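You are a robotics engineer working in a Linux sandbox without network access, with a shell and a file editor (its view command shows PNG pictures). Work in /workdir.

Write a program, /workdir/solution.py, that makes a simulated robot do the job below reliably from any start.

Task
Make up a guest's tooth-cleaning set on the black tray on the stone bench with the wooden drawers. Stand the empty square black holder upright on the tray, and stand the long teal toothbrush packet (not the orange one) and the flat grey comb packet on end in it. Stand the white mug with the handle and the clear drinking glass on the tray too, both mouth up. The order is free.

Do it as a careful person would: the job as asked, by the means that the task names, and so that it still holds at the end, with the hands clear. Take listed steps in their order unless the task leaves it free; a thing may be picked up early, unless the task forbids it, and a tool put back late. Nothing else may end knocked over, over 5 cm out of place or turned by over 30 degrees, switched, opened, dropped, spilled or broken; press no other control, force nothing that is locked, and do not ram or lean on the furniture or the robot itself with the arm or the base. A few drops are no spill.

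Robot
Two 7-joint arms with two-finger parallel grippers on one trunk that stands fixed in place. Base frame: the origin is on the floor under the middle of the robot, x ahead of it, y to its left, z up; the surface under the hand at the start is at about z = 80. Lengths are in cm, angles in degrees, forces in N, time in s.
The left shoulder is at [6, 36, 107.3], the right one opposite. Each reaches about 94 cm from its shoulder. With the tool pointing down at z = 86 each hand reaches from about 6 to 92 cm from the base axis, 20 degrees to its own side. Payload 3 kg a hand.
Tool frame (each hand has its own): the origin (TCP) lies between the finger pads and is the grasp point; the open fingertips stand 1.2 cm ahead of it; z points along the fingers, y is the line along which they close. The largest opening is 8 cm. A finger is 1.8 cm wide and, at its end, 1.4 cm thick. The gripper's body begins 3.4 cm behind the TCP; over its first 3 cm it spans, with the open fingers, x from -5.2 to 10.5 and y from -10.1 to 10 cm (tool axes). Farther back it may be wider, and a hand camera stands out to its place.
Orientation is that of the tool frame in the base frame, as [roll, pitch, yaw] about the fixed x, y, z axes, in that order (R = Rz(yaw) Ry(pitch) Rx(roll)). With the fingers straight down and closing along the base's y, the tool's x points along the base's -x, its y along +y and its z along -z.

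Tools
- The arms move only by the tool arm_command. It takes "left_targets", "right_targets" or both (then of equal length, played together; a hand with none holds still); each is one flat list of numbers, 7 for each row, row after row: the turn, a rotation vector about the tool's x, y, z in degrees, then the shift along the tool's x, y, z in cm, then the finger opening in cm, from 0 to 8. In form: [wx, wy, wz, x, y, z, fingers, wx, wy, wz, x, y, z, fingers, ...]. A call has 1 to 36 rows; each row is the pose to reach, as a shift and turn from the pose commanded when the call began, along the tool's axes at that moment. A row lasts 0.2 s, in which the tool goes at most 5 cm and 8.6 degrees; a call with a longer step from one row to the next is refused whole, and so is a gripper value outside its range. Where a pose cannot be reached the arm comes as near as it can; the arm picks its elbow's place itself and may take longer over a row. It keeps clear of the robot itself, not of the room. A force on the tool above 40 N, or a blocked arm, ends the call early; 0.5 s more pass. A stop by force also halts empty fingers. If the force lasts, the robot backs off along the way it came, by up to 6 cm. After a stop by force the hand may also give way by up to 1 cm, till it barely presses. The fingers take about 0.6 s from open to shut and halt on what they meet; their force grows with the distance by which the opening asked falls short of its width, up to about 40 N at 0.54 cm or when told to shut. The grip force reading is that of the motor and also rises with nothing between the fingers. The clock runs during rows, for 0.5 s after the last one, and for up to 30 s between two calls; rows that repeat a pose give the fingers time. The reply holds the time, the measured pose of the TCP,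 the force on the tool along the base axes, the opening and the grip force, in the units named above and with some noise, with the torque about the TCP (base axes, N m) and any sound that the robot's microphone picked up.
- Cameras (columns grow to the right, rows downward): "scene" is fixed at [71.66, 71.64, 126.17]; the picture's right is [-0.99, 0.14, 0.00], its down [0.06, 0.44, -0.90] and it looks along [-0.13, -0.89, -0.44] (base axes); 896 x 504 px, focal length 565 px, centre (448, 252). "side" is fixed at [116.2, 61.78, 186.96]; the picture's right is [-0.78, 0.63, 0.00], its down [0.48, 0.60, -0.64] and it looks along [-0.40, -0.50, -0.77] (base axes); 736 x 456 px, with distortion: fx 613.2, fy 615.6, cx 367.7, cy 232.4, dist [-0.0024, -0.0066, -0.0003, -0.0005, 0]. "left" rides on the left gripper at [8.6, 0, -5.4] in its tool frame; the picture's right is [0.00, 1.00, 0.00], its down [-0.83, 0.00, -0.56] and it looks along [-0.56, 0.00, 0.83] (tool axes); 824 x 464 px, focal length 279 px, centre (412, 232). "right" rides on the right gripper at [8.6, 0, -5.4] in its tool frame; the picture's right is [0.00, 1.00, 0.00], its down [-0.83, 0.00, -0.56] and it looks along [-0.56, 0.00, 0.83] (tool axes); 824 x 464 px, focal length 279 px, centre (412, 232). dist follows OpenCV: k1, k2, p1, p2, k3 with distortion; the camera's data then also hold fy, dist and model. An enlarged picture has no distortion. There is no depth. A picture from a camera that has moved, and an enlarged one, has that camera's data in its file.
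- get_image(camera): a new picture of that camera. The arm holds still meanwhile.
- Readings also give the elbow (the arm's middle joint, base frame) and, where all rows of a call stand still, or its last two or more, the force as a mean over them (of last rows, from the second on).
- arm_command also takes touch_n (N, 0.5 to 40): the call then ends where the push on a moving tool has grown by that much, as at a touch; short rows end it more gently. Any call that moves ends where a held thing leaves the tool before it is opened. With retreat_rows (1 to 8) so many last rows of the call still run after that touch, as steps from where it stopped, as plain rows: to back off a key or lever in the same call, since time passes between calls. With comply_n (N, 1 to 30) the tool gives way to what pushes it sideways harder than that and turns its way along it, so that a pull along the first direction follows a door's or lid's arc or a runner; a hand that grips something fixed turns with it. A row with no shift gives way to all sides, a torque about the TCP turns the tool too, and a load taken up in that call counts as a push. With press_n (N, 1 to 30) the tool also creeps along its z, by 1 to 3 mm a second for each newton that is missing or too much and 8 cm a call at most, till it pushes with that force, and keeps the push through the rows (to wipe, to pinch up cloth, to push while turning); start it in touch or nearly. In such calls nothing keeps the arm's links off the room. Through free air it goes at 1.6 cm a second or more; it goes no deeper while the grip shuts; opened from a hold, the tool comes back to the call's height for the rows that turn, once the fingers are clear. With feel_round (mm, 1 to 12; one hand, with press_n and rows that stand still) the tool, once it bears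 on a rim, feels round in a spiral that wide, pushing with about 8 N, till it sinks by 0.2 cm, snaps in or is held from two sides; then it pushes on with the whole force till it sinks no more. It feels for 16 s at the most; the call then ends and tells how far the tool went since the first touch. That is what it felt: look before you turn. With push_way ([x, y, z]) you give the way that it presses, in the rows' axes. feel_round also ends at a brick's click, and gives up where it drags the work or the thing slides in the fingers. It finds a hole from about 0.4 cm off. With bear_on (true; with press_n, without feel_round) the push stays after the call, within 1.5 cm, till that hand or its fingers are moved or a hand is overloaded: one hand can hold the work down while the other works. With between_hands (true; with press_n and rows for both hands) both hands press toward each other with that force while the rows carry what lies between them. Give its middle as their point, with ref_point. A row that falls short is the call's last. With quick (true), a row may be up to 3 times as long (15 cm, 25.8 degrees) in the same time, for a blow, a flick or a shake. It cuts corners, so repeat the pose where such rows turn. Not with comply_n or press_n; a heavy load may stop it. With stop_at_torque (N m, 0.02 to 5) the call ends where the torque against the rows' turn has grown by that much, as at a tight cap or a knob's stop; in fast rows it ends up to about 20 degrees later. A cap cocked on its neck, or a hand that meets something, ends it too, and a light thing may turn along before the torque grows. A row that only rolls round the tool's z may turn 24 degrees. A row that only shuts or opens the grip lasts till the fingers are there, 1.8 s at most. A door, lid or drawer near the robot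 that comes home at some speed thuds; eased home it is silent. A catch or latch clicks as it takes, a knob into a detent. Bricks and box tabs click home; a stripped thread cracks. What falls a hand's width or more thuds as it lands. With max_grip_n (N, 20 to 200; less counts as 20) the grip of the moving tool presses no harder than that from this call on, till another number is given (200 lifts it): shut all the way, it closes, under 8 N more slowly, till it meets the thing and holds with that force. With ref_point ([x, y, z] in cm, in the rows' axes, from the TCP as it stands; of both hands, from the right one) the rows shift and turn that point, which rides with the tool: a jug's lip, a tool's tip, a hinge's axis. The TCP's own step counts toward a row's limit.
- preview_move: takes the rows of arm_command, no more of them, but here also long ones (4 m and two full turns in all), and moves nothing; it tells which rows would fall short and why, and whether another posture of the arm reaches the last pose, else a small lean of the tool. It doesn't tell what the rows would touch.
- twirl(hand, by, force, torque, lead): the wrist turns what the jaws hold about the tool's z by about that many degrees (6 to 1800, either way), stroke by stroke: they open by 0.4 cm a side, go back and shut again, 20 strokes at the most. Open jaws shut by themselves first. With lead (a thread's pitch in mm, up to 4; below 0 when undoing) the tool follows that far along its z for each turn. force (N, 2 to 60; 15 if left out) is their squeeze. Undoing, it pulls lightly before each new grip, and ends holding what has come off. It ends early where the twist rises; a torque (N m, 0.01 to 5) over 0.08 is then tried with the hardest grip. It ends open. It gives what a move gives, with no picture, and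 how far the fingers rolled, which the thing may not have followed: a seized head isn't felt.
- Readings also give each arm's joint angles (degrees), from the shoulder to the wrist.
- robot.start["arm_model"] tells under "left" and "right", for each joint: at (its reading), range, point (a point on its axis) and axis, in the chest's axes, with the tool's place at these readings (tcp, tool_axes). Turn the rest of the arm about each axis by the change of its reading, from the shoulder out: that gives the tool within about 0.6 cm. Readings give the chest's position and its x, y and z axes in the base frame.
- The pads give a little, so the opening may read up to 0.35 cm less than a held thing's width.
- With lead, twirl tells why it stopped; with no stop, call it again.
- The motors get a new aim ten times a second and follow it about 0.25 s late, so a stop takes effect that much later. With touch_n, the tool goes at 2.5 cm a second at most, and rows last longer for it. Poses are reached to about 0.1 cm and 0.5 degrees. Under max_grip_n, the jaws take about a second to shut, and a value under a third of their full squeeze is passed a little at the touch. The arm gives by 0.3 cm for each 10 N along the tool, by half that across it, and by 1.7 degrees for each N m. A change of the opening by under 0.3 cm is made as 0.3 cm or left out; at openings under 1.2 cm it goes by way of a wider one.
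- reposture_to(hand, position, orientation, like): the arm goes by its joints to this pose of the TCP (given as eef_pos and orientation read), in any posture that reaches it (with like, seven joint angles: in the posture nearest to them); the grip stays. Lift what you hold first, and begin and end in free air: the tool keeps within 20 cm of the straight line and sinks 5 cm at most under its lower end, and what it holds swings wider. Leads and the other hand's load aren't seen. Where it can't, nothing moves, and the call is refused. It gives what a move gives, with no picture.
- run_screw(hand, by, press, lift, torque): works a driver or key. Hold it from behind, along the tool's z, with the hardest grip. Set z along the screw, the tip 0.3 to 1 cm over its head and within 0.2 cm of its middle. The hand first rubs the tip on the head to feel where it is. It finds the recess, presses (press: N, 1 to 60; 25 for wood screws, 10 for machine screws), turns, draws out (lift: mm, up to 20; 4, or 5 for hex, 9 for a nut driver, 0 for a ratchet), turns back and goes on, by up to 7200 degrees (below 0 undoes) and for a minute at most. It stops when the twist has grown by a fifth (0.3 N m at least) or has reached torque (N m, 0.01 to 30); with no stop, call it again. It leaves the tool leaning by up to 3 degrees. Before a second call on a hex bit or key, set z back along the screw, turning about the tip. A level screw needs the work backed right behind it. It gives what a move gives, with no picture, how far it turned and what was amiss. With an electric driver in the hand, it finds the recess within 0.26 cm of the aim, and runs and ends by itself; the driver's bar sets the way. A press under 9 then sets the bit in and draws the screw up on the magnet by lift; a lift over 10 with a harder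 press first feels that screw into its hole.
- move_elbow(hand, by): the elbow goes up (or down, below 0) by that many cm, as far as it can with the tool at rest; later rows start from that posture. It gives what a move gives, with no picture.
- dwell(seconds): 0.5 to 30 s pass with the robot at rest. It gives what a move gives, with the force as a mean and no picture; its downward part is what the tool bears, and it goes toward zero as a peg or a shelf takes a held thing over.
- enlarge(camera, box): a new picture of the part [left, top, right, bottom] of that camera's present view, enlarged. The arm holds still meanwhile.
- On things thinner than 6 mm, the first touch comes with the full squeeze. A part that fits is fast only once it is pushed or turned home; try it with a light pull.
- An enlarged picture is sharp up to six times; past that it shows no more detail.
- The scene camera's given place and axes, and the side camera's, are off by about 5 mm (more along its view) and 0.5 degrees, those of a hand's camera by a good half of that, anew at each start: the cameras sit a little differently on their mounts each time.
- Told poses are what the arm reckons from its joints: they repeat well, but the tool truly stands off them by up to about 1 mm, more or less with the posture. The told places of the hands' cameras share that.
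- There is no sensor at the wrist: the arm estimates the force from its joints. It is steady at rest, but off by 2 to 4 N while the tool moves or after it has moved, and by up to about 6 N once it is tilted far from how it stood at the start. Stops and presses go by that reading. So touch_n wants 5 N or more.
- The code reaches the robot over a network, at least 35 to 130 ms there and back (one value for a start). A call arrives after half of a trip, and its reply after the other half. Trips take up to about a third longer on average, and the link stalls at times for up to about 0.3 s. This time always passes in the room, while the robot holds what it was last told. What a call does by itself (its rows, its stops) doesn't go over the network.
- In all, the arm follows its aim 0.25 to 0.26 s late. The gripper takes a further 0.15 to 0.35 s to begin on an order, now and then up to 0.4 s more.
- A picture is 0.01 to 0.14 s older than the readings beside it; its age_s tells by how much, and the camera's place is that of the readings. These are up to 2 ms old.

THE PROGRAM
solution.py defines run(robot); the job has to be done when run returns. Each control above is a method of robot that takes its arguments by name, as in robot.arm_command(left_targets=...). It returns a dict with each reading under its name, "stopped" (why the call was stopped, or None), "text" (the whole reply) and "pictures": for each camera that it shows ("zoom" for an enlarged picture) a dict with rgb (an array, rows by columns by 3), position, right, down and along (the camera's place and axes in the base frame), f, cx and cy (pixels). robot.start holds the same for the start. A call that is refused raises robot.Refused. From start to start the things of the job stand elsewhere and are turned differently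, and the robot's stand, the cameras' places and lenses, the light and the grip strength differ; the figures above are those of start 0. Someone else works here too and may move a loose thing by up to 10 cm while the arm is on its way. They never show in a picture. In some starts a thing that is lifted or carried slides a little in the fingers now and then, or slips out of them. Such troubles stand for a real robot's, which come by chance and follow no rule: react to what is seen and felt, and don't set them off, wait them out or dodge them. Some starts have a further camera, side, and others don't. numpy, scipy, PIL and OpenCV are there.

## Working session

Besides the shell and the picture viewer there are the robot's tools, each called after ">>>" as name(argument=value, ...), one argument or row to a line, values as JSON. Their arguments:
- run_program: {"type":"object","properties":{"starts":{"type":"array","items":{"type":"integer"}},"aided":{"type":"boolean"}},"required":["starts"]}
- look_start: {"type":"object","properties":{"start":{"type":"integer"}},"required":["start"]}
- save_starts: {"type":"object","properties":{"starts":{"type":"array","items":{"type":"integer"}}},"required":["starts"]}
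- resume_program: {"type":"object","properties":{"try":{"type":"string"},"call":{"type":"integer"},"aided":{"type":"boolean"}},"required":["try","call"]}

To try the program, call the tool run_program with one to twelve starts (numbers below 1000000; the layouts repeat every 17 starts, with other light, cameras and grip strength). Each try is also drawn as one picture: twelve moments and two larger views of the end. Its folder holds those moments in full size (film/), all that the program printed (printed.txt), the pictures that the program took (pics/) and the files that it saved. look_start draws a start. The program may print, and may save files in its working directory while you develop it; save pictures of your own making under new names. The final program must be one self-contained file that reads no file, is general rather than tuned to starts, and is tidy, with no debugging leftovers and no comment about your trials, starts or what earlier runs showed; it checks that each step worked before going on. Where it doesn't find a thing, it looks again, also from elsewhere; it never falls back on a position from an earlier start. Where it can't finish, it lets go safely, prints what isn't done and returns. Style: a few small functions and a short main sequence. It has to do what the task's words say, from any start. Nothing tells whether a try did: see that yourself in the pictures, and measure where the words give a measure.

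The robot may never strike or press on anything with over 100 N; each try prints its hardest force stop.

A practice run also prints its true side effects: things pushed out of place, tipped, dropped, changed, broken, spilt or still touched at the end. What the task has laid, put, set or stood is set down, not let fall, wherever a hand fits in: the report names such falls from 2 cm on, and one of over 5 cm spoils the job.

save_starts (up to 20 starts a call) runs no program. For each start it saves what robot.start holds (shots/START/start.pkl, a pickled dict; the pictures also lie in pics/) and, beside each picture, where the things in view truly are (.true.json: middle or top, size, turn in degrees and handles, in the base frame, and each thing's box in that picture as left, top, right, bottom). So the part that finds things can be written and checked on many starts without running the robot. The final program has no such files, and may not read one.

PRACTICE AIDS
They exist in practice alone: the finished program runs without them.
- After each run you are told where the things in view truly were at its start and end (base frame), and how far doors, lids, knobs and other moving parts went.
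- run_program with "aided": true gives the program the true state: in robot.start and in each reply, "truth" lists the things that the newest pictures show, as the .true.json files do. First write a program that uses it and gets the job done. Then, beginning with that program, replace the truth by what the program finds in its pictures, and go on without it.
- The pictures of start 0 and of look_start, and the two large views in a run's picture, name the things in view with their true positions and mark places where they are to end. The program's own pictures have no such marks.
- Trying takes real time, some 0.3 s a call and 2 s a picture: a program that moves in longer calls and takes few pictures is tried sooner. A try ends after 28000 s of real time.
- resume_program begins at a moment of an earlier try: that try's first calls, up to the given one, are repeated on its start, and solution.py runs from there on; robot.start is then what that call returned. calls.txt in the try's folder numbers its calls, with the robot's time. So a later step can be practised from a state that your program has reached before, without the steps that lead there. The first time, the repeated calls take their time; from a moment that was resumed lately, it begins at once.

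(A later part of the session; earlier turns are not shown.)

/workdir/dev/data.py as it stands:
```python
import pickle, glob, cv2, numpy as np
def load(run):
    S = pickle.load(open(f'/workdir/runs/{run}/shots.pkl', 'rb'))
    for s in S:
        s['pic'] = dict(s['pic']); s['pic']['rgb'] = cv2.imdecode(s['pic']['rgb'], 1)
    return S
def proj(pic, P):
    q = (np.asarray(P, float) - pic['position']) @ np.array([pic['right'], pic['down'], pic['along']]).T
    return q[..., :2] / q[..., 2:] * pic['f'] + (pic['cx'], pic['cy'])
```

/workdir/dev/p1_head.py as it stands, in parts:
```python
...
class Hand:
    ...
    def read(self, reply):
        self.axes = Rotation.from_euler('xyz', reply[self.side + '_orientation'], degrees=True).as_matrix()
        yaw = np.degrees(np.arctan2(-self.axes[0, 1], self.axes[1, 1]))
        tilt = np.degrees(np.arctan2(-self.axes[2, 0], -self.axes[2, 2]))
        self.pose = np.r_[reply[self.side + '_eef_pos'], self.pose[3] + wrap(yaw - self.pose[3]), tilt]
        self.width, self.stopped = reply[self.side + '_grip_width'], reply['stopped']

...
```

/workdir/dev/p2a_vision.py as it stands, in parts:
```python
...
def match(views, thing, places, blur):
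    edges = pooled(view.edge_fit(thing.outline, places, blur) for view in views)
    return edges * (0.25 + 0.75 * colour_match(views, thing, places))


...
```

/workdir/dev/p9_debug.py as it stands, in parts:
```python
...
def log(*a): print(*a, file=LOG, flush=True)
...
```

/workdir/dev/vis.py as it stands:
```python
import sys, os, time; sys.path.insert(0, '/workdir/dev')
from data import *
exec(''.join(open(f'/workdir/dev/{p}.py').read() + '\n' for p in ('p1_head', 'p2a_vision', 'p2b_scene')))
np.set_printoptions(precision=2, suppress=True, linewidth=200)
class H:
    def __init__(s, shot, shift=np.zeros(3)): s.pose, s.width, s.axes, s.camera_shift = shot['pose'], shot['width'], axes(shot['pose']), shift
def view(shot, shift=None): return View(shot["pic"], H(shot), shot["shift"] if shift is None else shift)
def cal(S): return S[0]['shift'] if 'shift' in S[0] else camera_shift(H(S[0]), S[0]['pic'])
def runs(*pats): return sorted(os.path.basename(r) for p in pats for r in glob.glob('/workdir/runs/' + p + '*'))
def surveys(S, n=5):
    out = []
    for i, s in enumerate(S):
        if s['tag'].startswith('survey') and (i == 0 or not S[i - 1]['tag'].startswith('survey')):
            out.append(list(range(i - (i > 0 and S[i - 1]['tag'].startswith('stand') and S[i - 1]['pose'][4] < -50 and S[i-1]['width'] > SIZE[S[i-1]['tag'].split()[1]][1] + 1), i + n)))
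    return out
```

>>> run_program(
  starts=[112,113,114,115,116,117,118,119,120,121],
  aided=true,
)

```text
start 112: the program ran to its end; ended at 486 s after 218 calls; force stops 0; side effects: none; picture: runs/017_start112/film.png
truly, at the start (base frame, cm): amenity holder middle [70.8, -1.2, 84.8], turned 179.0 degrees; amenity tray top [69.6, -43.9, 80.3], turned 113.0 degrees; toothbrush packet middle [68.0, 24.0, 80.7], turned -90.0 degrees; spare amenity holder top [70.8, -1.2, 80.4], turned 179.0 degrees; comb packet middle [60.0, 12.1, 80.3], turned -47.0 degrees; tooth mug middle [76.0, -20.9, 84.7], turned 23.0 degrees; tumbler middle [58.3, -17.8, 84.6], turned 148.0 degrees; amenity tray middle [69.6, -43.9, 80.9], turned 113.0 degrees
truly, at the end (base frame, cm): amenity holder middle [61.0, -44.3, 85.2], turned -170.0 degrees; amenity tray top [69.6, -43.9, 80.3], turned 113.0 degrees; toothbrush packet middle [61.3, -47.2, 92.2], turned 10.0 degrees; spare amenity holder top [61.0, -44.3, 80.8], turned -170.0 degrees; comb packet middle [60.4, -41.9, 90.3], turned -172.0 degrees; tooth mug middle [77.4, -38.7, 85.1], turned -43.0 degrees; tumbler middle [71.1, -46.9, 85.0], turned 147.0 degrees; amenity tray middle [69.6, -43.9, 80.9], turned 113.0 degrees
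truly, parts that move: cup drawer slides from 0 (shut) to 380 (open) mm: 0 at the start, 0 to 0 on the way, 0 at the end; comb drawer slides from 0 (shut) to 380 (open) mm: 0 at the start, 0 to 0 on the way, 0 at the end; dental kit drawer slides from 0 (shut) to 380 (open) mm: 0 at the start, 0 to 0 on the way, 0 at the end; tissue drawer slides from 0 (shut) to 380 (open) mm: 0 at the start, 0 to 0 on the way, 0 at the end
The set is made up.

start 113: the program ran to its end; ended at 398 s after 180 calls; force stops 0; side effects: none; picture: runs/017_start113/film.png
truly, at the start (base frame, cm): amenity holder middle [76.0, 8.0, 84.8], turned 180.0 degrees; amenity tray top [65.3, -48.7, 80.3], turned -109.0 degrees; toothbrush packet middle [68.6, 24.9, 80.7], turned -88.0 degrees; spare amenity holder top [76.0, 8.0, 80.4], turned 180.0 degrees; comb packet middle [65.0, 16.0, 80.3], turned -90.0 degrees; tooth mug middle [71.4, -8.4, 84.7], turned -100.0 degrees; tumbler middle [57.9, 1.6, 84.6], turned 12.0 degrees; amenity tray middle [65.3, -48.7, 80.9], turned -109.0 degrees; shower cap packet middle [88.0, 30.5, 80.5]; toothbrush packet middle [94.0, 17.0, 80.7], turned -88.0 degrees; blue-banded cup's bag middle [89.0, -18.1, 84.8]; blue-banded cup middle [89.0, -18.0, 84.2], turned 30.0 degrees; comb drawer middle [73.6, -39.2, 66.5], slid to 0.0 (shut 0.0, open 38.0); spare soap pump middle [103.5, 9.1, 98.4], slid to -0.0 (shut 0.0, open 1.3); green-banded cup's bag middle [90.0, -6.0, 84.8]; green-banded cup middle [90.0, -6.0, 84.2], turned 100.0 degrees
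truly, at the end (base frame, cm): amenity holder middle [58.6, -43.4, 85.2], turned 170.0 degrees; amenity tray top [65.3, -48.7, 80.3], turned -109.0 degrees; toothbrush packet middle [57.9, -46.2, 92.2], turned -10.0 degrees; spare amenity holder top [58.6, -43.4, 80.8], turned 170.0 degrees; comb packet middle [59.0, -40.3, 90.3], turned -10.0 degrees; tooth mug middle [73.8, -49.7, 85.1], turned -99.0 degrees; tumbler middle [63.9, -52.0, 85.0], turned 13.0 degrees; amenity tray middle [65.3, -48.7, 80.9], turned -109.0 degrees
truly, parts that move: comb drawer slides from 0 (shut) to 380 (open) mm: 0 at the start, 0 to 0 on the way, 0 at the end; spare soap pump slides from 0 (shut) to 13 (open) mm: -0 at the start, -0 to -0 on the way, -0 at the end; cup drawer slides from 0 (shut) to 380 (open) mm: 0 at the start, 0 to 0 on the way, 0 at the end; dental kit drawer slides from 0 (shut) to 380 (open) mm: 0 at the start, 0 to 0 on the way, 0 at the end; tissue drawer slides from 0 (shut) to 380 (open) mm: 0 at the start, 0 to 0 on the way, 0 at the end
The set is made up.

start 114: the program ran to its end; ended at 341 s after 160 calls; force stops 0; side effects: none; picture: runs/017_start114/film.png
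truly, at the start (base frame, cm): amenity holder middle [76.0, 13.0, 84.8], turned -180.0 degrees; amenity tray top [66.3, -33.4, 80.3], turned -103.0 degrees; toothbrush packet middle [64.5, 26.7, 80.7], turned -91.0 degrees; spare amenity holder top [76.0, 13.0, 80.4], turned -180.0 degrees; comb packet middle [65.0, 21.0, 80.3], turned -90.0 degrees; tooth mug middle [74.2, 1.0, 84.7], turned 180.0 degrees; tumbler middle [70.9, -11.8, 84.6], turned -1.0 degrees; amenity tray middle [66.3, -33.4, 80.9], turned -103.0 degrees; spare soap pump middle [103.5, 14.1, 98.4], slid to -0.0 (shut 0.0, open 1.3); green-banded cup's bag middle [90.0, -0.9, 84.8]; green-banded cup middle [90.0, -1.0, 84.2], turned 100.0 degrees; shower cap packet middle [88.0, 35.5, 80.5]; toothbrush packet middle [94.0, 22.0, 80.7], turned -88.0 degrees; pump collar middle [104.0, 14.0, 88.5], turned -85.0 degrees
truly, at the end (base frame, cm): amenity holder middle [58.9, -28.5, 85.2], turned 180.0 degrees; amenity tray top [66.3, -33.4, 80.3], turned -103.0 degrees; toothbrush packet middle [58.6, -31.4, 92.2], turned 0.0 degrees; spare amenity holder top [58.9, -28.5, 80.8], turned 180.0 degrees; comb packet middle [58.8, -25.3, 90.3], turned 0.0 degrees; tooth mug middle [63.3, -37.1, 85.1], turned 179.0 degrees; tumbler middle [75.0, -32.5, 85.0], turned 1.0 degrees; amenity tray middle [66.3, -33.4, 80.9], turned -103.0 degrees
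truly, parts that move: spare soap pump slides from 0 (shut) to 13 (open) mm: -0 at the start, -0 to -0 on the way, -0 at the end; comb drawer slides from 0 (shut) to 380 (open) mm: 0 at the start, 0 to 0 on the way, 0 at the end; cup drawer slides from 0 (shut) to 380 (open) mm: 0 at the start, 0 to 0 on the way, 0 at the end; dental kit drawer slides from 0 (shut) to 380 (open) mm: 0 at the start, 0 to 0 on the way, 0 at the end; tissue drawer slides from 0 (shut) to 380 (open) mm: 0 at the start, 0 to 0 on the way, 0 at the end
The set is made up.

start 115: the program ran to its end; ended at 395 s after 180 calls; force stops 0; side effects: none; picture: runs/017_start115/film.png
truly, at the start (base frame, cm): amenity holder middle [76.0, 3.0, 84.8], turned -180.0 degrees; amenity tray top [69.4, -48.3, 80.3], turned 64.0 degrees; toothbrush packet middle [68.0, 19.0, 80.7], turned -90.0 degrees; spare amenity holder top [76.0, 3.0, 80.4], turned -180.0 degrees; comb packet middle [65.0, 11.0, 80.3], turned -90.0 degrees; tooth mug middle [74.2, -9.0, 84.7], turned 180.0 degrees; tumbler middle [59.3, -3.0, 84.6], turned -62.0 degrees; amenity tray middle [69.4, -48.3, 80.9], turned 64.0 degrees
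truly, at the end (base frame, cm): amenity holder middle [63.0, -41.8, 85.2], turned -140.0 degrees; amenity tray top [69.4, -48.3, 80.3], turned 64.0 degrees; toothbrush packet middle [64.6, -44.2, 92.2], turned 40.0 degrees; spare amenity holder top [63.0, -41.8, 80.8], turned -140.0 degrees; comb packet middle [60.9, -39.8, 90.3], turned 39.0 degrees; tooth mug middle [76.5, -48.4, 85.1], turned 159.0 degrees; tumbler middle [67.2, -51.0, 85.0], turned -65.0 degrees; amenity tray middle [69.4, -48.3, 80.9], turned 64.0 degrees
truly, parts that move: comb drawer slides from 0 (shut) to 380 (open) mm: 0 at the start, 0 to 0 on the way, 0 at the end; cup drawer slides from 0 (shut) to 380 (open) mm: 0 at the start, 0 to 0 on the way, 0 at the end; spare soap pump slides from 0 (shut) to 13 (open) mm: -0 at the start, -0 to -0 on the way, -0 at the end; dental kit drawer slides from 0 (shut) to 380 (open) mm: 0 at the start, 0 to 0 on the way, 0 at the end; tissue drawer slides from 0 (shut) to 380 (open) mm: 0 at the start, 0 to 0 on the way, 0 at the end
The set is made up.

start 116: the program ran to its end; ended at 407 s after 185 calls; force stops 0; side effects: comb on the floor; picture: runs/017_start116/film.png
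truly, at the start (base frame, cm): amenity holder middle [76.0, 13.0, 84.8], turned 180.0 degrees; amenity tray top [65.2, -27.2, 80.3], turned -162.0 degrees; toothbrush packet middle [68.0, 29.0, 80.7], turned -90.0 degrees; spare amenity holder top [76.0, 13.0, 80.4], turned 180.0 degrees; comb packet middle [65.0, 21.0, 80.3], turned -90.0 degrees; tooth mug middle [72.9, -0.2, 84.7], turned -77.0 degrees; tumbler middle [59.1, -2.8, 84.6], turned 84.0 degrees; amenity tray middle [65.2, -27.2, 80.9], turned -162.0 degrees; blue-banded cup's bag middle [89.0, -13.1, 84.8]; blue-banded cup middle [89.0, -13.0, 84.2], turned 30.0 degrees; green-banded cup middle [90.0, -1.0, 84.2], turned 100.0 degrees; green-banded cup's bag middle [90.0, -1.0, 84.8]
truly, at the end (base frame, cm): amenity holder middle [59.9, -20.5, 85.2], turned -150.0 degrees; amenity tray top [65.2, -27.2, 80.3], turned -162.0 degrees; toothbrush packet middle [61.4, -22.9, 92.2], turned 30.0 degrees; spare amenity holder top [59.9, -20.5, 80.8], turned -150.0 degrees; comb packet middle [32.3, 8.2, 0.3], turned -150.0 degrees; tooth mug middle [69.0, -27.6, 85.1], turned -73.0 degrees; tumbler middle [64.5, -36.9, 85.0], turned 85.0 degrees; amenity tray middle [65.2, -27.2, 80.9], turned -162.0 degrees
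truly, parts that move: cup drawer slides from 0 (shut) to 380 (open) mm: 0 at the start, 0 to 0 on the way, 0 at the end; comb drawer slides from 0 (shut) to 380 (open) mm: 0 at the start, 0 to 0 on the way, 0 at the end; spare soap pump slides from 0 (shut) to 13 (open) mm: -0 at the start, -0 to -0 on the way, -0 at the end; dental kit drawer slides from 0 (shut) to 380 (open) mm: 0 at the start, 0 to 0 on the way, 0 at the end; tissue drawer slides from 0 (shut) to 380 (open) mm: 0 at the start, 0 to 0 on the way, 0 at the end
Not done: comb

start 117: the program ran to its end; ended at 401 s after 183 calls; force stops 0; side effects: none; picture: runs/017_start117/film.png
truly, at the start (base frame, cm): amenity holder middle [81.0, 13.0, 84.8], turned -180.0 degrees; amenity tray top [76.7, -34.2, 80.3], turned 112.0 degrees; toothbrush packet middle [73.0, 29.0, 80.7], turned -90.0 degrees; spare amenity holder top [81.0, 13.0, 80.4], turned -180.0 degrees; comb packet middle [66.5, 21.1, 80.3], turned -85.0 degrees; tooth mug middle [79.2, 1.0, 84.7], turned 180.0 degrees; tumbler middle [64.3, 3.5, 84.6], turned -42.0 degrees; amenity tray middle [76.7, -34.2, 80.9], turned 112.0 degrees; shower cap packet middle [93.0, 35.5, 80.5]; green-banded cup's bag middle [95.0, -0.9, 84.8]; green-banded cup middle [95.0, -1.0, 84.2], turned 100.0 degrees; toothbrush packet middle [99.0, 22.0, 80.7], turned -88.0 degrees
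truly, at the end (base frame, cm): amenity holder middle [67.7, -34.1, 85.2], turned -150.0 degrees; amenity tray top [76.7, -34.2, 80.3], turned 111.0 degrees; toothbrush packet middle [69.1, -36.7, 92.2], turned -150.0 degrees; spare amenity holder top [67.7, -34.1, 80.8], turned -150.0 degrees; comb packet middle [66.2, -31.8, 90.3], turned 30.0 degrees; tooth mug middle [81.4, -27.9, 85.1], turned -179.0 degrees; tumbler middle [77.7, -37.9, 85.0], turned -42.0 degrees; amenity tray middle [76.7, -34.2, 80.9], turned 111.0 degrees
truly, parts that move: comb drawer slides from 0 (shut) to 380 (open) mm: 0 at the start, 0 to 0 on the way, 0 at the end; cup drawer slides from 0 (shut) to 380 (open) mm: 0 at the start, 0 to 0 on the way, 0 at the end; spare soap pump slides from 0 (shut) to 13 (open) mm: -0 at the start, -0 to -0 on the way, -0 at the end; dental kit drawer slides from 0 (shut) to 380 (open) mm: 0 at the start, 0 to 0 on the way, 0 at the end; tissue drawer slides from 0 (shut) to 380 (open) mm: 0 at the start, 0 to 0 on the way, 0 at the end
The set is made up.

start 118: the program ran to its end; ended at 424 s after 186 calls; force stops 0; side effects: none; picture: runs/017_start118/film.png
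truly, at the start (base frame, cm): amenity holder middle [76.0, 3.0, 84.8], turned 180.0 degrees; amenity tray top [71.8, -47.7, 80.3], turned -117.0 degrees; toothbrush packet middle [68.0, 19.0, 80.7], turned -90.0 degrees; spare amenity holder top [76.0, 3.0, 80.4], turned 180.0 degrees; comb packet middle [65.0, 11.0, 80.3], turned -90.0 degrees; tooth mug middle [74.2, -9.0, 84.7], turned 180.0 degrees; tumbler middle [61.3, 0.8, 84.6], turned 104.0 degrees; amenity tray middle [71.8, -47.7, 80.9], turned -117.0 degrees; shower cap packet middle [88.0, 25.5, 80.5]; cup drawer middle [73.6, -2.0, 66.5], slid to 0.0 (shut 0.0, open 38.0); toothbrush packet middle [94.0, 12.0, 80.7], turned -88.0 degrees; green-banded cup's bag middle [90.0, -11.0, 84.8]; green-banded cup middle [90.0, -11.0, 84.2], turned 100.0 degrees
truly, at the end (base frame, cm): amenity holder middle [66.4, -41.5, 85.2], turned -141.0 degrees; amenity tray top [71.8, -47.7, 80.3], turned -117.0 degrees; toothbrush packet middle [64.7, -39.8, 90.7], turned 39.0 degrees; spare amenity holder top [66.4, -41.5, 80.8], turned -141.0 degrees; comb packet middle [64.8, -39.5, 89.1], turned 39.0 degrees; tooth mug middle [79.5, -47.9, 85.1], turned 150.0 degrees; tumbler middle [70.4, -50.8, 85.0], turned 102.0 degrees; amenity tray middle [71.8, -47.7, 80.9], turned -117.0 degrees
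truly, parts that move: cup drawer slides from 0 (shut) to 380 (open) mm: 0 at the start, 0 to 0 on the way, 0 at the end; comb drawer slides from 0 (shut) to 380 (open) mm: 0 at the start, 0 to 0 on the way, 0 at the end; spare soap pump slides from 0 (shut) to 13 (open) mm: -0 at the start, -0 to -0 on the way, -0 at the end; dental kit drawer slides from 0 (shut) to 380 (open) mm: 0 at the start, 0 to 0 on the way, 0 at the end; tissue drawer slides from 0 (shut) to 380 (open) mm: 0 at the start, 0 to 0 on the way, 0 at the end
Not done: comb

start 119: the program ran to its end; ended at 505 s after 230 calls; force stops 0; side effects: none; picture: runs/017_start119/film.png
truly, at the start (base frame, cm): amenity holder middle [81.0, 8.0, 84.8], turned -180.0 degrees; amenity tray top [76.3, -47.1, 80.3], turned -41.0 degrees; toothbrush packet middle [73.0, 24.0, 80.7], turned -90.0 degrees; spare amenity holder top [81.0, 8.0, 80.4], turned -180.0 degrees; comb packet middle [70.0, 16.0, 80.3], turned -90.0 degrees; tooth mug middle [80.4, -12.4, 84.7], turned 15.0 degrees; tumbler middle [62.8, -2.3, 84.6], turned 54.0 degrees; amenity tray middle [76.3, -47.1, 80.9], turned -41.0 degrees
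truly, at the end (base frame, cm): amenity holder middle [79.7, -39.1, 85.2], turned 139.0 degrees; amenity tray top [76.3, -47.1, 80.3], turned -41.0 degrees; toothbrush packet middle [82.0, -41.3, 92.2], turned 45.0 degrees; spare amenity holder top [79.7, -39.1, 80.8], turned 139.0 degrees; comb packet middle [76.9, -36.8, 90.3], turned 49.0 degrees; tooth mug middle [69.0, -50.2, 85.1], turned 50.0 degrees; tumbler middle [78.9, -49.1, 85.0], turned 55.0 degrees; amenity tray middle [76.3, -47.1, 80.9], turned -41.0 degrees
truly, parts that move: spare soap pump slides from 0 (shut) to 13 (open) mm: -0 at the start, -0 to -0 on the way, -0 at the end; comb drawer slides from 0 (shut) to 380 (open) mm: 0 at the start, 0 to 0 on the way, 0 at the end; cup drawer slides from 0 (shut) to 380 (open) mm: 0 at the start, 0 to 0 on the way, 0 at the end; dental kit drawer slides from 0 (shut) to 380 (open) mm: 0 at the start, 0 to 0 on the way, 0 at the end; tissue drawer slides from 0 (shut) to 380 (open) mm: 0 at the start, 0 to 0 on the way, 0 at the end
The set is made up.

start 120: the program ran to its end; ended at 518 s after 239 calls; force stops 0; side effects: none; picture: runs/017_start120/film.png
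truly, at the start (base frame, cm): amenity holder middle [76.0, 13.0, 84.8], turned 180.0 degrees; amenity tray top [74.3, -38.3, 80.3], turned -68.0 degrees; toothbrush packet middle [68.0, 29.0, 80.7], turned -90.0 degrees; spare amenity holder top [76.0, 13.0, 80.4], turned 180.0 degrees; comb packet middle [65.0, 21.0, 80.3], turned -90.0 degrees; tooth mug middle [71.6, -9.6, 84.7], turned 4.0 degrees; tumbler middle [61.2, 7.0, 84.6], turned -151.0 degrees; amenity tray middle [74.3, -38.3, 80.9], turned -68.0 degrees; blue-banded cup's bag middle [89.0, -13.1, 84.8]; blue-banded cup middle [89.0, -13.0, 84.2], turned 30.0 degrees
truly, at the end (base frame, cm): amenity holder middle [65.8, -38.9, 85.2], turned -150.0 degrees; amenity tray top [74.3, -38.4, 80.3], turned -68.0 degrees; toothbrush packet middle [67.1, -41.3, 92.2], turned 30.0 degrees; spare amenity holder top [65.8, -38.9, 80.8], turned -150.0 degrees; comb packet middle [64.4, -36.8, 90.3], turned 29.0 degrees; tooth mug middle [81.6, -33.2, 85.1], turned -44.0 degrees; tumbler middle [75.7, -41.9, 85.0], turned -152.0 degrees; amenity tray middle [74.3, -38.4, 80.9], turned -68.0 degrees
truly, parts that move: comb drawer slides from 0 (shut) to 380 (open) mm: 0 at the start, 0 to 0 on the way, 0 at the end; spare soap pump slides from 0 (shut) to 13 (open) mm: -0 at the start, -0 to -0 on the way, -0 at the end; cup drawer slides from 0 (shut) to 380 (open) mm: 0 at the start, 0 to 0 on the way, 0 at the end; dental kit drawer slides from 0 (shut) to 380 (open) mm: 0 at the start, 0 to 0 on the way, 0 at the end; tissue drawer slides from 0 (shut) to 380 (open) mm: 0 at the start, 0 to 0 on the way, 0 at the end
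The set is made up.

start 121: the program ran to its end; ended at 467 s after 216 calls; force stops 0; side effects: none; picture: runs/017_start121/film.png
truly, at the start (base frame, cm): amenity holder middle [76.0, 3.0, 84.8], turned -180.0 degrees; amenity tray top [64.7, -28.7, 80.3], turned 84.0 degrees; toothbrush packet middle [68.0, 19.0, 80.7], turned -90.0 degrees; spare amenity holder top [76.0, 3.0, 80.4], turned -180.0 degrees; comb packet middle [65.0, 13.5, 80.3], turned 90.0 degrees; tooth mug middle [74.2, -9.0, 84.7], turned 180.0 degrees; tumbler middle [61.6, 0.4, 84.6], turned 72.0 degrees; amenity tray middle [64.7, -28.7, 80.9], turned 84.0 degrees; shower cap packet middle [88.0, 25.5, 80.5]; toothbrush packet middle [94.0, 12.0, 80.7], turned -88.0 degrees
truly, at the end (base frame, cm): amenity holder middle [57.1, -25.0, 85.2], turned -169.0 degrees; amenity tray top [64.7, -28.7, 80.3], turned 84.0 degrees; toothbrush packet middle [57.4, -27.9, 92.2], turned 11.0 degrees; spare amenity holder top [57.1, -25.0, 80.8], turned -169.0 degrees; comb packet middle [56.0, -22.0, 90.3], turned -169.0 degrees; tooth mug middle [71.7, -26.5, 85.1], turned -177.0 degrees; tumbler middle [64.1, -32.8, 85.0], turned 75.0 degrees; amenity tray middle [64.7, -28.7, 80.9], turned 84.0 degrees
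truly, parts that move: cup drawer slides from 0 (shut) to 380 (open) mm: 0 at the start, 0 to 0 on the way, 0 at the end; spare soap pump slides from 0 (shut) to 13 (open) mm: -0 at the start, -0 to -0 on the way, -0 at the end; tissue drawer slides from 0 (shut) to 380 (open) mm: 0 at the start, 0 to 0 on the way, 0 at the end; comb drawer slides from 0 (shut) to 380 (open) mm: 0 at the start, 0 to 0 on the way, 0 at the end; dental kit drawer slides from 0 (shut) to 380 (open) mm: 0 at the start, 0 to 0 on the way, 0 at the end
The set is made up.
```

```bash
cd /workdir; for d in runs/017_*; do echo "== $d $(grep -c STEP $d/log.txt)"; grep -E "DROPPED|LEAN|MISSING|BAD|take False|STOP|MOVED|left the|lower ([1-9]|0\.[7-9])|NO PLAN" $d/log.txt | cut -c1-200 | head -6; done; tail -22 runs/017_start118/log.txt | cut -c1-220
```

```text
== runs/017_start112 9
survey 39 53.0 -61.0 tr 0.29 0.2/0 | ho 0.21 0.3/2 | mu 0.34 0.2/40 BAD | gl 0.34 0.1/0 | to* 0.32 0.2/0 tilt 86 | co 0.42 0.2/1 9.1s
   DROPPED comb 3.8755100555077284 [ 63.84 -23.77 109.04 107.65 -76.11] 0.0
survey 47 53.0 -61.0 tr 0.25 0.2/0 | ho 0.24 0.3/1 | mu 0.35 0.2/26 BAD | gl 0.30 0.1/0 | to* 0.35 0.7/0 tilt 86 | co 0.23 0.2/2 tilt 10 18.7s
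   lower 4.28
   take False 5.17 351.2
   lower 4.33
== runs/017_start113 7
   DROPPED toothbrush 3.1044449749651326 [ 61.97 -23.98 103.36  80.01 -76.1 ] 0.0
   lower 0.77
survey 63 53.0 -62.0 tr 0.22 0.3/0 | ho 0.19 0.5/1 | mu 0.36 0.4/2 | gl 0.23 0.3/0 | to* 0.38 1.4/0 tilt 87 | co* 0.25 4.3/0 BAD tilt 94 11.9s
== runs/017_start114 6
   DROPPED toothbrush 0.2498078335345877 [ 60.15  -1.08  97.7   49.42 -26.9 ] 0.0
== runs/017_start115 7
   lower 2.26
   move failed right [ 65.53 -21.8   92.66 111.    -0.  ] [ 59.7 -44.3  92.6 129.7   0.1] stopped in row 14 (right hand): the held thing left the tool; the commanded pose is now th []
   lower 0.99
   DROPPED comb 2.6664147754155687 [57.64  5.2  86.79  9.12  5.7 ] 0.0
== runs/017_start116 7
   move failed right [ 65.21 -14.34  92.58  14.36  23.9 ] [ 60.8 -23.9  92.6  19.8  23.8] stopped in row 15 (right hand): the held thing left the tool; the commanded pose is now th []
   lower 1.83
   DROPPED comb -3.5785679097254626 [ 57.89  -7.52 108.99 124.12 -75.9 ] 0.0
survey 61 53.0 -56.0 tr 0.29 0.0/0 | ho 0.22 0.1/0 | mu 0.21 0.2/1 | gl 0.25 0.1/0 | to* 0.29 0.2/0 tilt 87 | co MISSING 9.5s
survey 65 53.0 -57.0 tr 0.29 0.1/0 | ho 0.22 0.1/0 | mu 0.24 0.2/1 | gl 0.28 0.1/0 | to* 0.26 0.2/0 tilt 87 | co MISSING 12.1s
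NO PLAN ['comb']
== runs/017_start117 7
   DROPPED toothbrush -1.6050877994414856 [ 69.08 -15.46  88.74  92.7    1.9 ] 0.0
== runs/017_start118 7
   again 14 glass [0.04 0.34] MOVED
   take False 2.96 88.7
   DROPPED comb 2.5946327610230213 [58.26  0.73 88.33 18.8   0.4 ] 0.0
   lower 0.75
survey 64 53.0 -67.0 tr 0.28 0.2/0 | ho 0.18 0.3/1 | mu 0.29 0.4/2 | gl 0.23 0.1/0 | to* 0.34 0.3/0 tilt 120 | co MISSING 12.7s
survey 68 53.0 -67.0 tr 0.28 0.2/0 | ho 0.19 0.0/1 | mu 0.30 0.3/0 | gl 0.24 0.1/0 | to* 0.35 0.1/0 tilt 120 | co MISSING 15.9s
== runs/017_start119 10
   DROPPED toothbrush -2.4710493262038247 [ 70.55   9.28  85.6  -43.5   -0.  ] 0.0
   again 37 toothbrush [0.21 0.27] MOVED
   take False 6.24 244.8
   again 44 toothbrush [0.21 0.28] MOVED
   take False 6.24 275.9
   again 51 toothbrush [0.22 0.26] MOVED
== runs/017_start120 10
   lower 3.69
   move failed right [ 77.46 -29.17  92.51   2.7    0.3 ] [ 71.8 -12.9  92.4  34.4   0. ] stopped in row 6 (right hand): the held thing left the tool; the commanded pose is now the []
   lower 2.41
   again 30 holder [0.08 0.39] MOVED
   take False 3.0 179.1
   DROPPED comb -2.6050005677822003 [ 62.43  -5.44  94.01  51.12 -23.2 ] 0.0
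== runs/017_start121 8
survey 5 53.0 -66.0 tr 0.42 0.2/0 | ho 0.28 0.3/1 | mu 0.29 0.2/0 | gl 0.36 0.2/0 | to 0.21 0.3/0 | co 0.27 2.6/1 BAD 9.8s
survey 13 53.0 -67.0 tr 0.31 0.3/1 | ho 0.31 0.3/0 | mu 0.31 0.3/1 | gl 0.37 0.1/0 | to 0.26 0.3/0 | co 0.28 2.6/1 BAD 23.5s
survey 21 53.0 -67.0 tr 0.28 0.2/0 | ho 0.29 0.2/1 | mu 0.30 0.2/0 | gl 0.33 0.2/0 | to 0.25 0.3/0 | co 0.28 2.6/0 BAD 9.1s
   DROPPED comb -0.8160524334092161 [ 59.88  -5.35  99.5  110.   -75.9 ] 0.0
survey 46 53.0 -67.0 tr 0.27 0.4/1 | ho 0.20 0.1/0 | mu 0.21 0.4/2 | gl 0.22 0.2/0 | to* 0.31 0.5/0 tilt 88 | co 0.50 0.1/0 20.4s
STEP stand_packet right comb grasp [58.1 10.9 81.5 -0.2 14. ] goal [ 64.1 -21.7  99.5 125.  -76. ] z 84.5 0.0s
   again 46 comb [0.29 0.19] [0.05 0.05]
   again 47 comb [0.27 0.15] [ 0.03 -0.  ]
   lower -0.0
   take True 3.52 295.5
   DROPPED comb 2.5946327610230213 [58.26  0.73 88.33 18.8   0.4 ] 0.0
   move failed right [58.26  0.73 88.33 18.8   0.4 ] [ 64.1 -21.7  99.5 125.  -76. ] dropped on purpose []
survey 53 53.0 -67.0 tr 0.32 0.3/0 | ho 0.24 0.3/0 | mu 0.27 0.5/1 | gl 0.24 0.2/0 | to* 0.47 0.1/0 tilt 88 | co 0.51 0.1/0 6.5s
STEP stand_packet right comb grasp [57.7  2.9 81.5 13.8 14. ] goal [ 63.7 -16.8  99.5 125.  -76. ] z 84.5 0.0s
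   again 53 comb [0.28 0.11] [ 0.03 -0.08]
   again 54 comb [0.3  0.12] [-0.01 -0.09]
   lower 0.01
   take True 3.52 338.1
   again 55 holder [0.19 0.17] [0.24 0.58]
   slant 56 18.25 94 -76.1
   slant 57 18.5 90 -71.8
   lower 0.07
   lower 0.75
survey 64 53.0 -67.0 tr 0.28 0.2/0 | ho 0.18 0.3/1 | mu 0.29 0.4/2 | gl 0.23 0.1/0 | to* 0.34 0.3/0 tilt 120 | co MISSING 12.7s
survey 68 53.0 -67.0 tr 0.28 0.2/0 | ho 0.19 0.0/1 | mu 0.30 0.3/0 | gl 0.24 0.1/0 | to* 0.35 0.1/0 tilt 120 | co MISSING 15.9s
NO PLAN ['comb']
```

```bash
cd /workdir; sed -n '/DROPPED/,$p' runs/017_start119/log.txt | cut -c1-170 | head -20; python3 - <<'E'
import pickle,cv2,numpy as np
def im(run,i):
    S=pickle.load(open(f'/workdir/runs/{run}/shots.pkl','rb')); a=cv2.imdecode(S[i]['pic']['rgb'],1)[...,::-1].copy(); a=cv2.resize(a,(800,450),interpolation=cv2.INTER_AREA); cv2.putText(a,f'{run} {i}',(5,20),0,.6,(0,255,255),1); return a
L=[im('017_start119',37),im('017_start119',51),im('017_start118',55),im('017_start118',57),im('017_start118',58),im('017_start118',62)]
cv2.imwrite('/tmp/v.png',np.vstack([np.hstack(L[i:i+2]) for i in (0,2,4)]))
E
```

```text
   DROPPED toothbrush -2.4710493262038247 [ 70.55   9.28  85.6  -43.5   -0.  ] 0.0
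   move failed left [ 70.55   9.28  85.6  -43.5   -0.  ] [ 67.9  -6.   85.6 -89.9  -0.2] dropped on purpose []
survey 36 58.0 -61.0 tr 0.35 0.3/0 | ho 0.30 0.4/1 | mu 0.34 0.2/2 | gl 0.29 0.3/0 | to 0.38 0.1/1 tilt 9 | co 0.35 0.2/0 6.6s
STEP stand_packet right toothbrush grasp [ 62.   13.6  82.1 -20.4  14. ] goal [ 67.9 -22.6 103.3 125.  -76. ] z 85.1 0.0s
   again 36 toothbrush [0.28 0.22] [-0.04 -0.24]
   again 37 toothbrush [0.21 0.27] MOVED
   take False 6.24 244.8
survey 43 58.0 -61.0 tr 0.34 0.2/0 | ho 0.32 0.4/1 | mu 0.34 0.1/0 | gl 0.29 0.2/0 | to 0.40 0.2/0 tilt 9 | co 0.35 0.1/0 17.9s
STEP stand_packet right toothbrush grasp [ 62.1  13.7  82.1 -20.9  14. ] goal [ 72.  -20.6 103.3 140.  -76. ] z 85.1 0.0s
   again 43 toothbrush [0.29 0.31] [-0.02 -0.23]
   again 44 toothbrush [0.21 0.28] MOVED
   take False 6.24 275.9
survey 50 58.0 -61.0 tr 0.34 0.1/0 | ho 0.31 0.3/0 | mu 0.34 0.2/1 | gl 0.28 0.2/0 | to 0.39 0.1/1 tilt 9 | co 0.34 0.2/0 4.7s
STEP stand_packet right toothbrush grasp [ 62.   13.5  82.1 -19.8  14. ] goal [ 67.4 -23.2 103.3 155.  -76. ] z 85.1 0.0s
   again 50 toothbrush [0.3  0.31] [ 0.05 -0.18]
   again 51 toothbrush [0.22 0.26] MOVED
   take False 6.24 304.9
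survey 57 58.0 -61.0 tr 0.33 0.1/0 | ho 0.31 0.4/1 | mu 0.34 0.1/1 | gl 0.28 0.2/0 | to 0.39 0.0/1 tilt 9 | co 0.35 0.1/0 8.8s
STEP stand_packet right toothbrush grasp [ 62.   13.5  82.1 -20.4  14. ] goal [ 67.9 -22.6 103.3 125.  -76. ] z 85.1 0.0s
   again 57 toothbrush [0.29 0.3 ] [-0.   -0.17]
```

View /tmp/v.png

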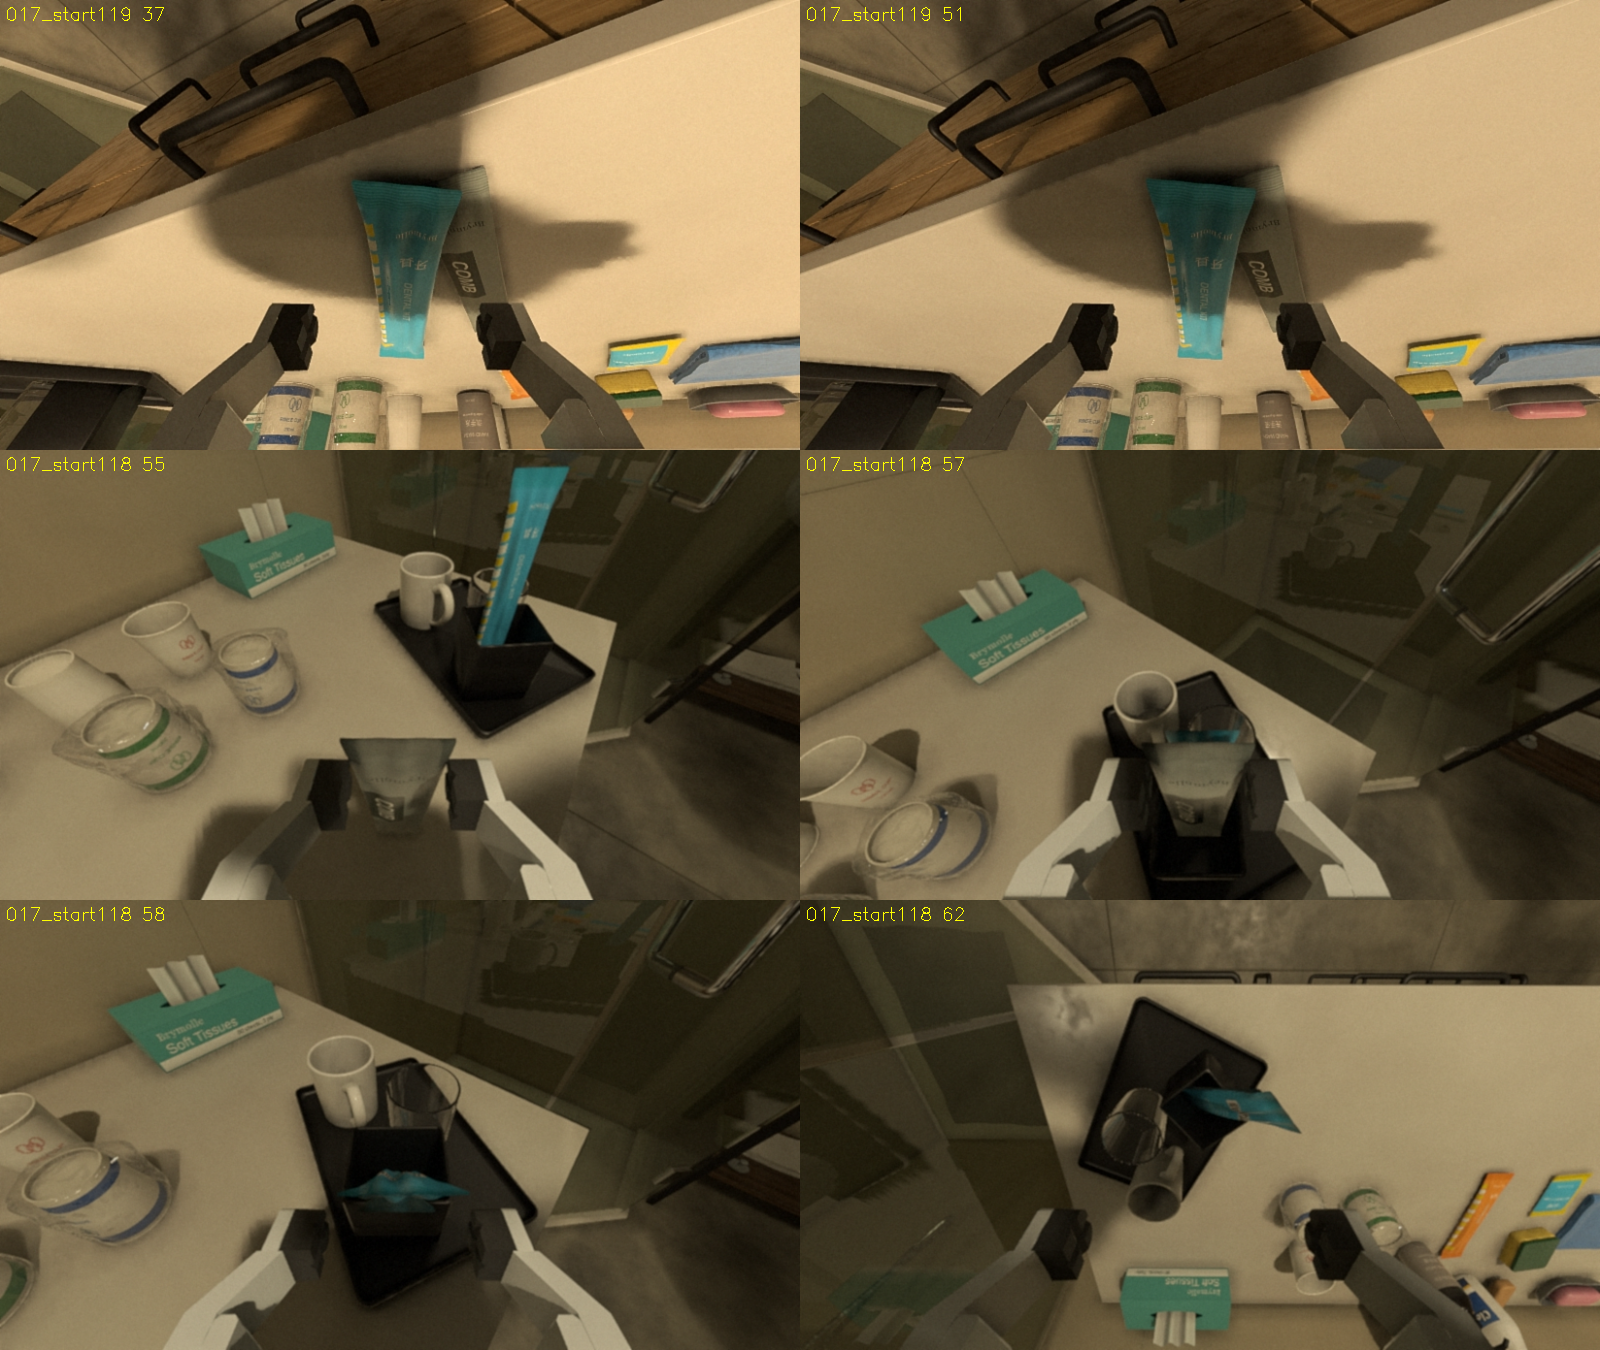

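```bash
cd /workdir; grep -h "MOVED" runs/01[3-9]*/log.txt | awk '{print $3,$4,$5}' | sort | tr '\n' ';'; echo; python3 - <<'E'
import re,glob,numpy as np
A={}
for f in glob.glob('/workdir/runs/01[4-9]*/log.txt'):
    for l in open(f):
        m=re.match(r'\s+again (\d+) (\w+) \[\s*([-\d.]+)\s+([-\d.]+)\s*\] \[\s*([-\d.]+)\s+([-\d.]+)\s*\]',l)
        if m: A.setdefault(m[2],[]).append([float(x) for x in m.groups()[2:]]+[f.split('/')[3],m[1]])
for n,v in A.items():
    a=np.array([x[:4] for x in v]); d=a[:,1]-a[:,0]; e=np.hypot(a[:,2],a[:,3])
    print(n,len(a),'stay',np.percentile(a[:,0],[0,5,50]).round(2),'else-stay',np.percentile(d,[50,95,100]).round(2),'err',np.percentile(e,[50,95,100]).round(2),[v[i][4:]+[round(e[i],1)] for i in np.argsort(-e)[:3]])
E
```

```text
comb [0.29 0.35];glass [0.04 0.34];glass [0.07 0.3;glass [0.07 0.32];glass [0.08 0.3;holder [0.08 0.39];holder [0.11 0.17];holder [0.19 0.29];mug [0.03 0.15];mug [0.04 0.11];mug [0.05 0.15];toothbrush [0.21 0.27];toothbrush [0.21 0.27];toothbrush [0.21 0.28];toothbrush [0.22 0.26];
mug 107 stay [0.15 0.17 0.22] else-stay [-0.08  0.    0.01] err [0.17 0.3  0.35] [['016_start101', '5', np.float64(0.3)], ['014_start49', '5', np.float64(0.3)], ['016_start101', '6', np.float64(0.3)]]
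tray 138 stay [0.05 0.09 0.23] else-stay [-0.03  0.04  0.08] err [0.22 1.42 1.88] [['014_start54', '15', np.float64(1.9)], ['014_start49', '7', np.float64(1.7)], ['016_start105', '14', np.float64(1.6)]]
glass 108 stay [0.28 0.3  0.34] else-stay [-0.1  0.   0. ] err [0.15 0.25 0.92] [['015_start57', '17', np.float64(0.9)], ['016_start107', '13', np.float64(0.8)], ['016_start101', '13', np.float64(0.3)]]
holder 199 stay [0.12 0.15 0.28] else-stay [-0.1   0.01  0.04] err [0.23 0.55 0.91] [['016_start103', '45', np.float64(0.9)], ['016_start104', '38', np.float64(0.8)], ['014_start54', '38', np.float64(0.8)]]
toothbrush 150 stay [0.23 0.27 0.35] else-stay [-0.07  0.    0.03] err [0.26 1.01 1.4 ] [['015_start60', '30', np.float64(1.4)], ['017_start116', '37', np.float64(1.3)], ['017_start120', '45', np.float64(1.1)]]
comb 112 stay [0.15 0.21 0.3 ] else-stay [-0.12 -0.02  0.03] err [0.14 0.42 0.68] [['017_start117', '53', np.float64(0.7)], ['014_start49', '47', np.float64(0.6)], ['017_start112', '48', np.float64(0.6)]]
```

```bash
cd /workdir; grep -l MOVED runs/01[3-9]*/log.txt | while read f; do grep -B3 -A2 -E "(comb|holder|toothbrush) .*MOVED" $f | grep -v -E "^--" | cut -c1-170 | sed "s|^|$(echo $f | cut -c6-17) |" ; done | grep -v 017_start119 | head -50
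```

```text
013_start41/    lower 0.47
013_start41/ survey 21 53.0 -56.0 tr 0.45 0.1/0 | ho 0.29 0.2/1 | mu 0.33 0.2/0 | gl 0.37 0.1/0 | to 0.37 0.3/1 | co 0.36 0.3/0 4.6s
013_start41/ STEP carry right holder grasp [75.8  9.6 88.3 -0.7 24. ] goal [ 65.1 -14.3  85.2 340.    0. ] z 89.1 0.3s
013_start41/    again 21 holder [0.19 0.29] MOVED
013_start41/    take False 2.96 111.9
013_start41/ survey 27 53.0 -56.0 tr 0.44 0.1/0 | ho 0.31 0.3/2 | mu 0.33 0.2/0 | gl 0.38 0.1/0 | to 0.35 0.3/1 | co 0.20 0.3/0 4.3s
014_start53/    again 44 toothbrush [0.32 0.26] [-0.09 -0.12]
014_start53/    lower -0.05
014_start53/    take True 4.59 250.6
014_start53/    again 45 holder [0.11 0.17] MOVED
014_start53/    lower 0.03
014_start53/ survey 51 53.0 -66.0 tr 0.29 0.4/1 | ho 0.28 0.3/0 | mu 0.35 0.3/1 | gl 0.31 0.3/0 | to 0.33 0.5/0 | co 0.39 0.3/0 4.7s
017_start120 survey 29 53.0 -56.0 tr 0.38 0.1/0 | ho 0.33 0.2/0 | mu 0.41 0.1/1 | gl 0.38 0.2/0 | to 0.25 0.2/1 | co 0.32 0.2/0 6.9s
017_start120 STEP carry right holder grasp [75.8  9.4 88.3 -0.4 24. ] goal [ 65.5 -38.5  85.2 210.    0. ] z 89.1 0.3s
017_start120    again 29 holder [0.36 0.22] [-0.11 -0.05]
017_start120    again 30 holder [0.08 0.39] MOVED
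017_start120    take False 3.0 179.1
017_start120 survey 36 53.0 -56.0 tr 0.37 0.2/0 | ho 0.30 0.1/0 | mu 0.40 0.2/0 | gl 0.38 0.3/0 | to 0.35 0.2/0 | co 0.20 0.1/1 8.3s
017_start120    move failed right [ 62.43  -5.44  94.01  51.12 -23.2 ] [ 63.3 -19.2  99.5 125.  -76. ] dropped on purpose []
017_start120 survey 69 53.0 -56.0 tr 0.32 0.1/0 | ho 0.21 0.2/1 | mu 0.39 0.2/0 | gl 0.31 0.3/0 | to* 0.37 0.1/0 tilt 88 | co 0.45 0.1/0 7.8s
017_start120 STEP stand_packet right comb grasp [59.6 -6.9 81.5 49.5 14. ] goal [ 63.3 -19.2  99.5 125.  -76. ] z 84.5 0.0s
017_start120    again 69 comb [0.29 0.35] MOVED
017_start120    take False 5.21 423.3
017_start120 survey 75 53.0 -56.0 tr 0.32 0.2/0 | ho 0.22 0.3/1 | mu 0.39 0.2/0 | gl 0.32 0.2/0 | to* 0.37 0.2/0 tilt 88 | co 0.46 0.0/1 7.5s
```

```bash
cd /workdir; cat > dev/t1.py <<'E'
exec(open('/workdir/dev/vis.py').read())
for run,i,n in (('013_start41',21,'holder'),('014_start53',45,'holder'),('017_start120',69,'comb')):
    S=load(run); print(run,[ (j,S[j]['places'][n][[0,1,3]]) for j in (i-1,i,i+1,i+6)], S[i]['seen'])
E
OMP_NUM_THREADS=1 python3 dev/t1.py; python3 - <<'E'
import pickle,cv2,numpy as np
def im(run,i):
    S=pickle.load(open(f'/workdir/runs/{run}/shots.pkl','rb')); a=cv2.imdecode(S[i]['pic']['rgb'],1)[...,::-1].copy(); a=cv2.resize(a,(800,450),interpolation=cv2.INTER_AREA); cv2.putText(a,f'{run} {i}',(5,20),0,.6,(0,255,255),1); return a
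L=[im('017_start120',69),im('014_start53',45)]
cv2.imwrite('/tmp/v.png',np.hstack(L))
E
```

```text
013_start41 [(20, array([ 76.,  13., 180.])), (21, array([  70.8,   13.3, -179. ])), (22, array([  66.8,   13.6, -179. ])), (27, array([  66.8,   13.6, -179. ]))] {'comb', 'holder', 'toothbrush', 'mug', 'glass'}
014_start53 [(44, array([  57. ,  -24.3, -160. ])), (45, array([  57. ,  -24.3, -160. ])), (46, array([  57. ,  -24.3, -160. ])), (51, array([  57. ,  -24.3, -160. ]))] {'comb', 'holder', 'toothbrush', 'mug', 'tray', 'glass'}
017_start120 [(68, array([64.2, -1.6, 50. ])), (69, array([64.2, -1.6, 50. ])), (70, array([64.2, -1.6, 50. ])), (75, array([64.2, -1.6, 50. ]))] {'comb', 'holder', 'toothbrush', 'mug', 'tray', 'glass'}
```

View /tmp/v.png

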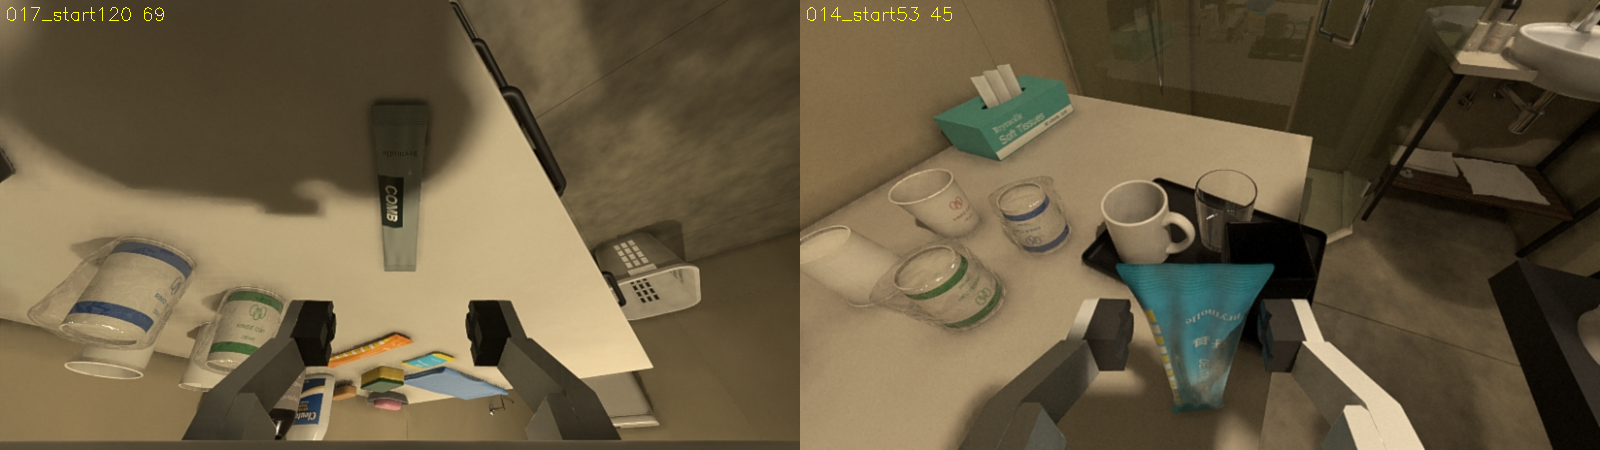

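```bash
cd /workdir/dev; export OMP_NUM_THREADS=1; python3 overlay.py 016_start107:32:tray 016_start107:33:tray 016_start107:34:tray 015_start56:3:tray; grep -h "^survey" ../runs/01[5-7]*/log.txt | grep -o "tr [0-9.]* [0-9.]*" | awk '{print $3}' | sort | uniq -c | tr '\n' ';'
```

```text
     12 0.0;     62 0.1;     74 0.2;     58 0.3;     34 0.4;     10 0.5;      5 0.6;      9 0.7;      3 0.8;      1 0.9;      1 1.0;      1 1.1;
```

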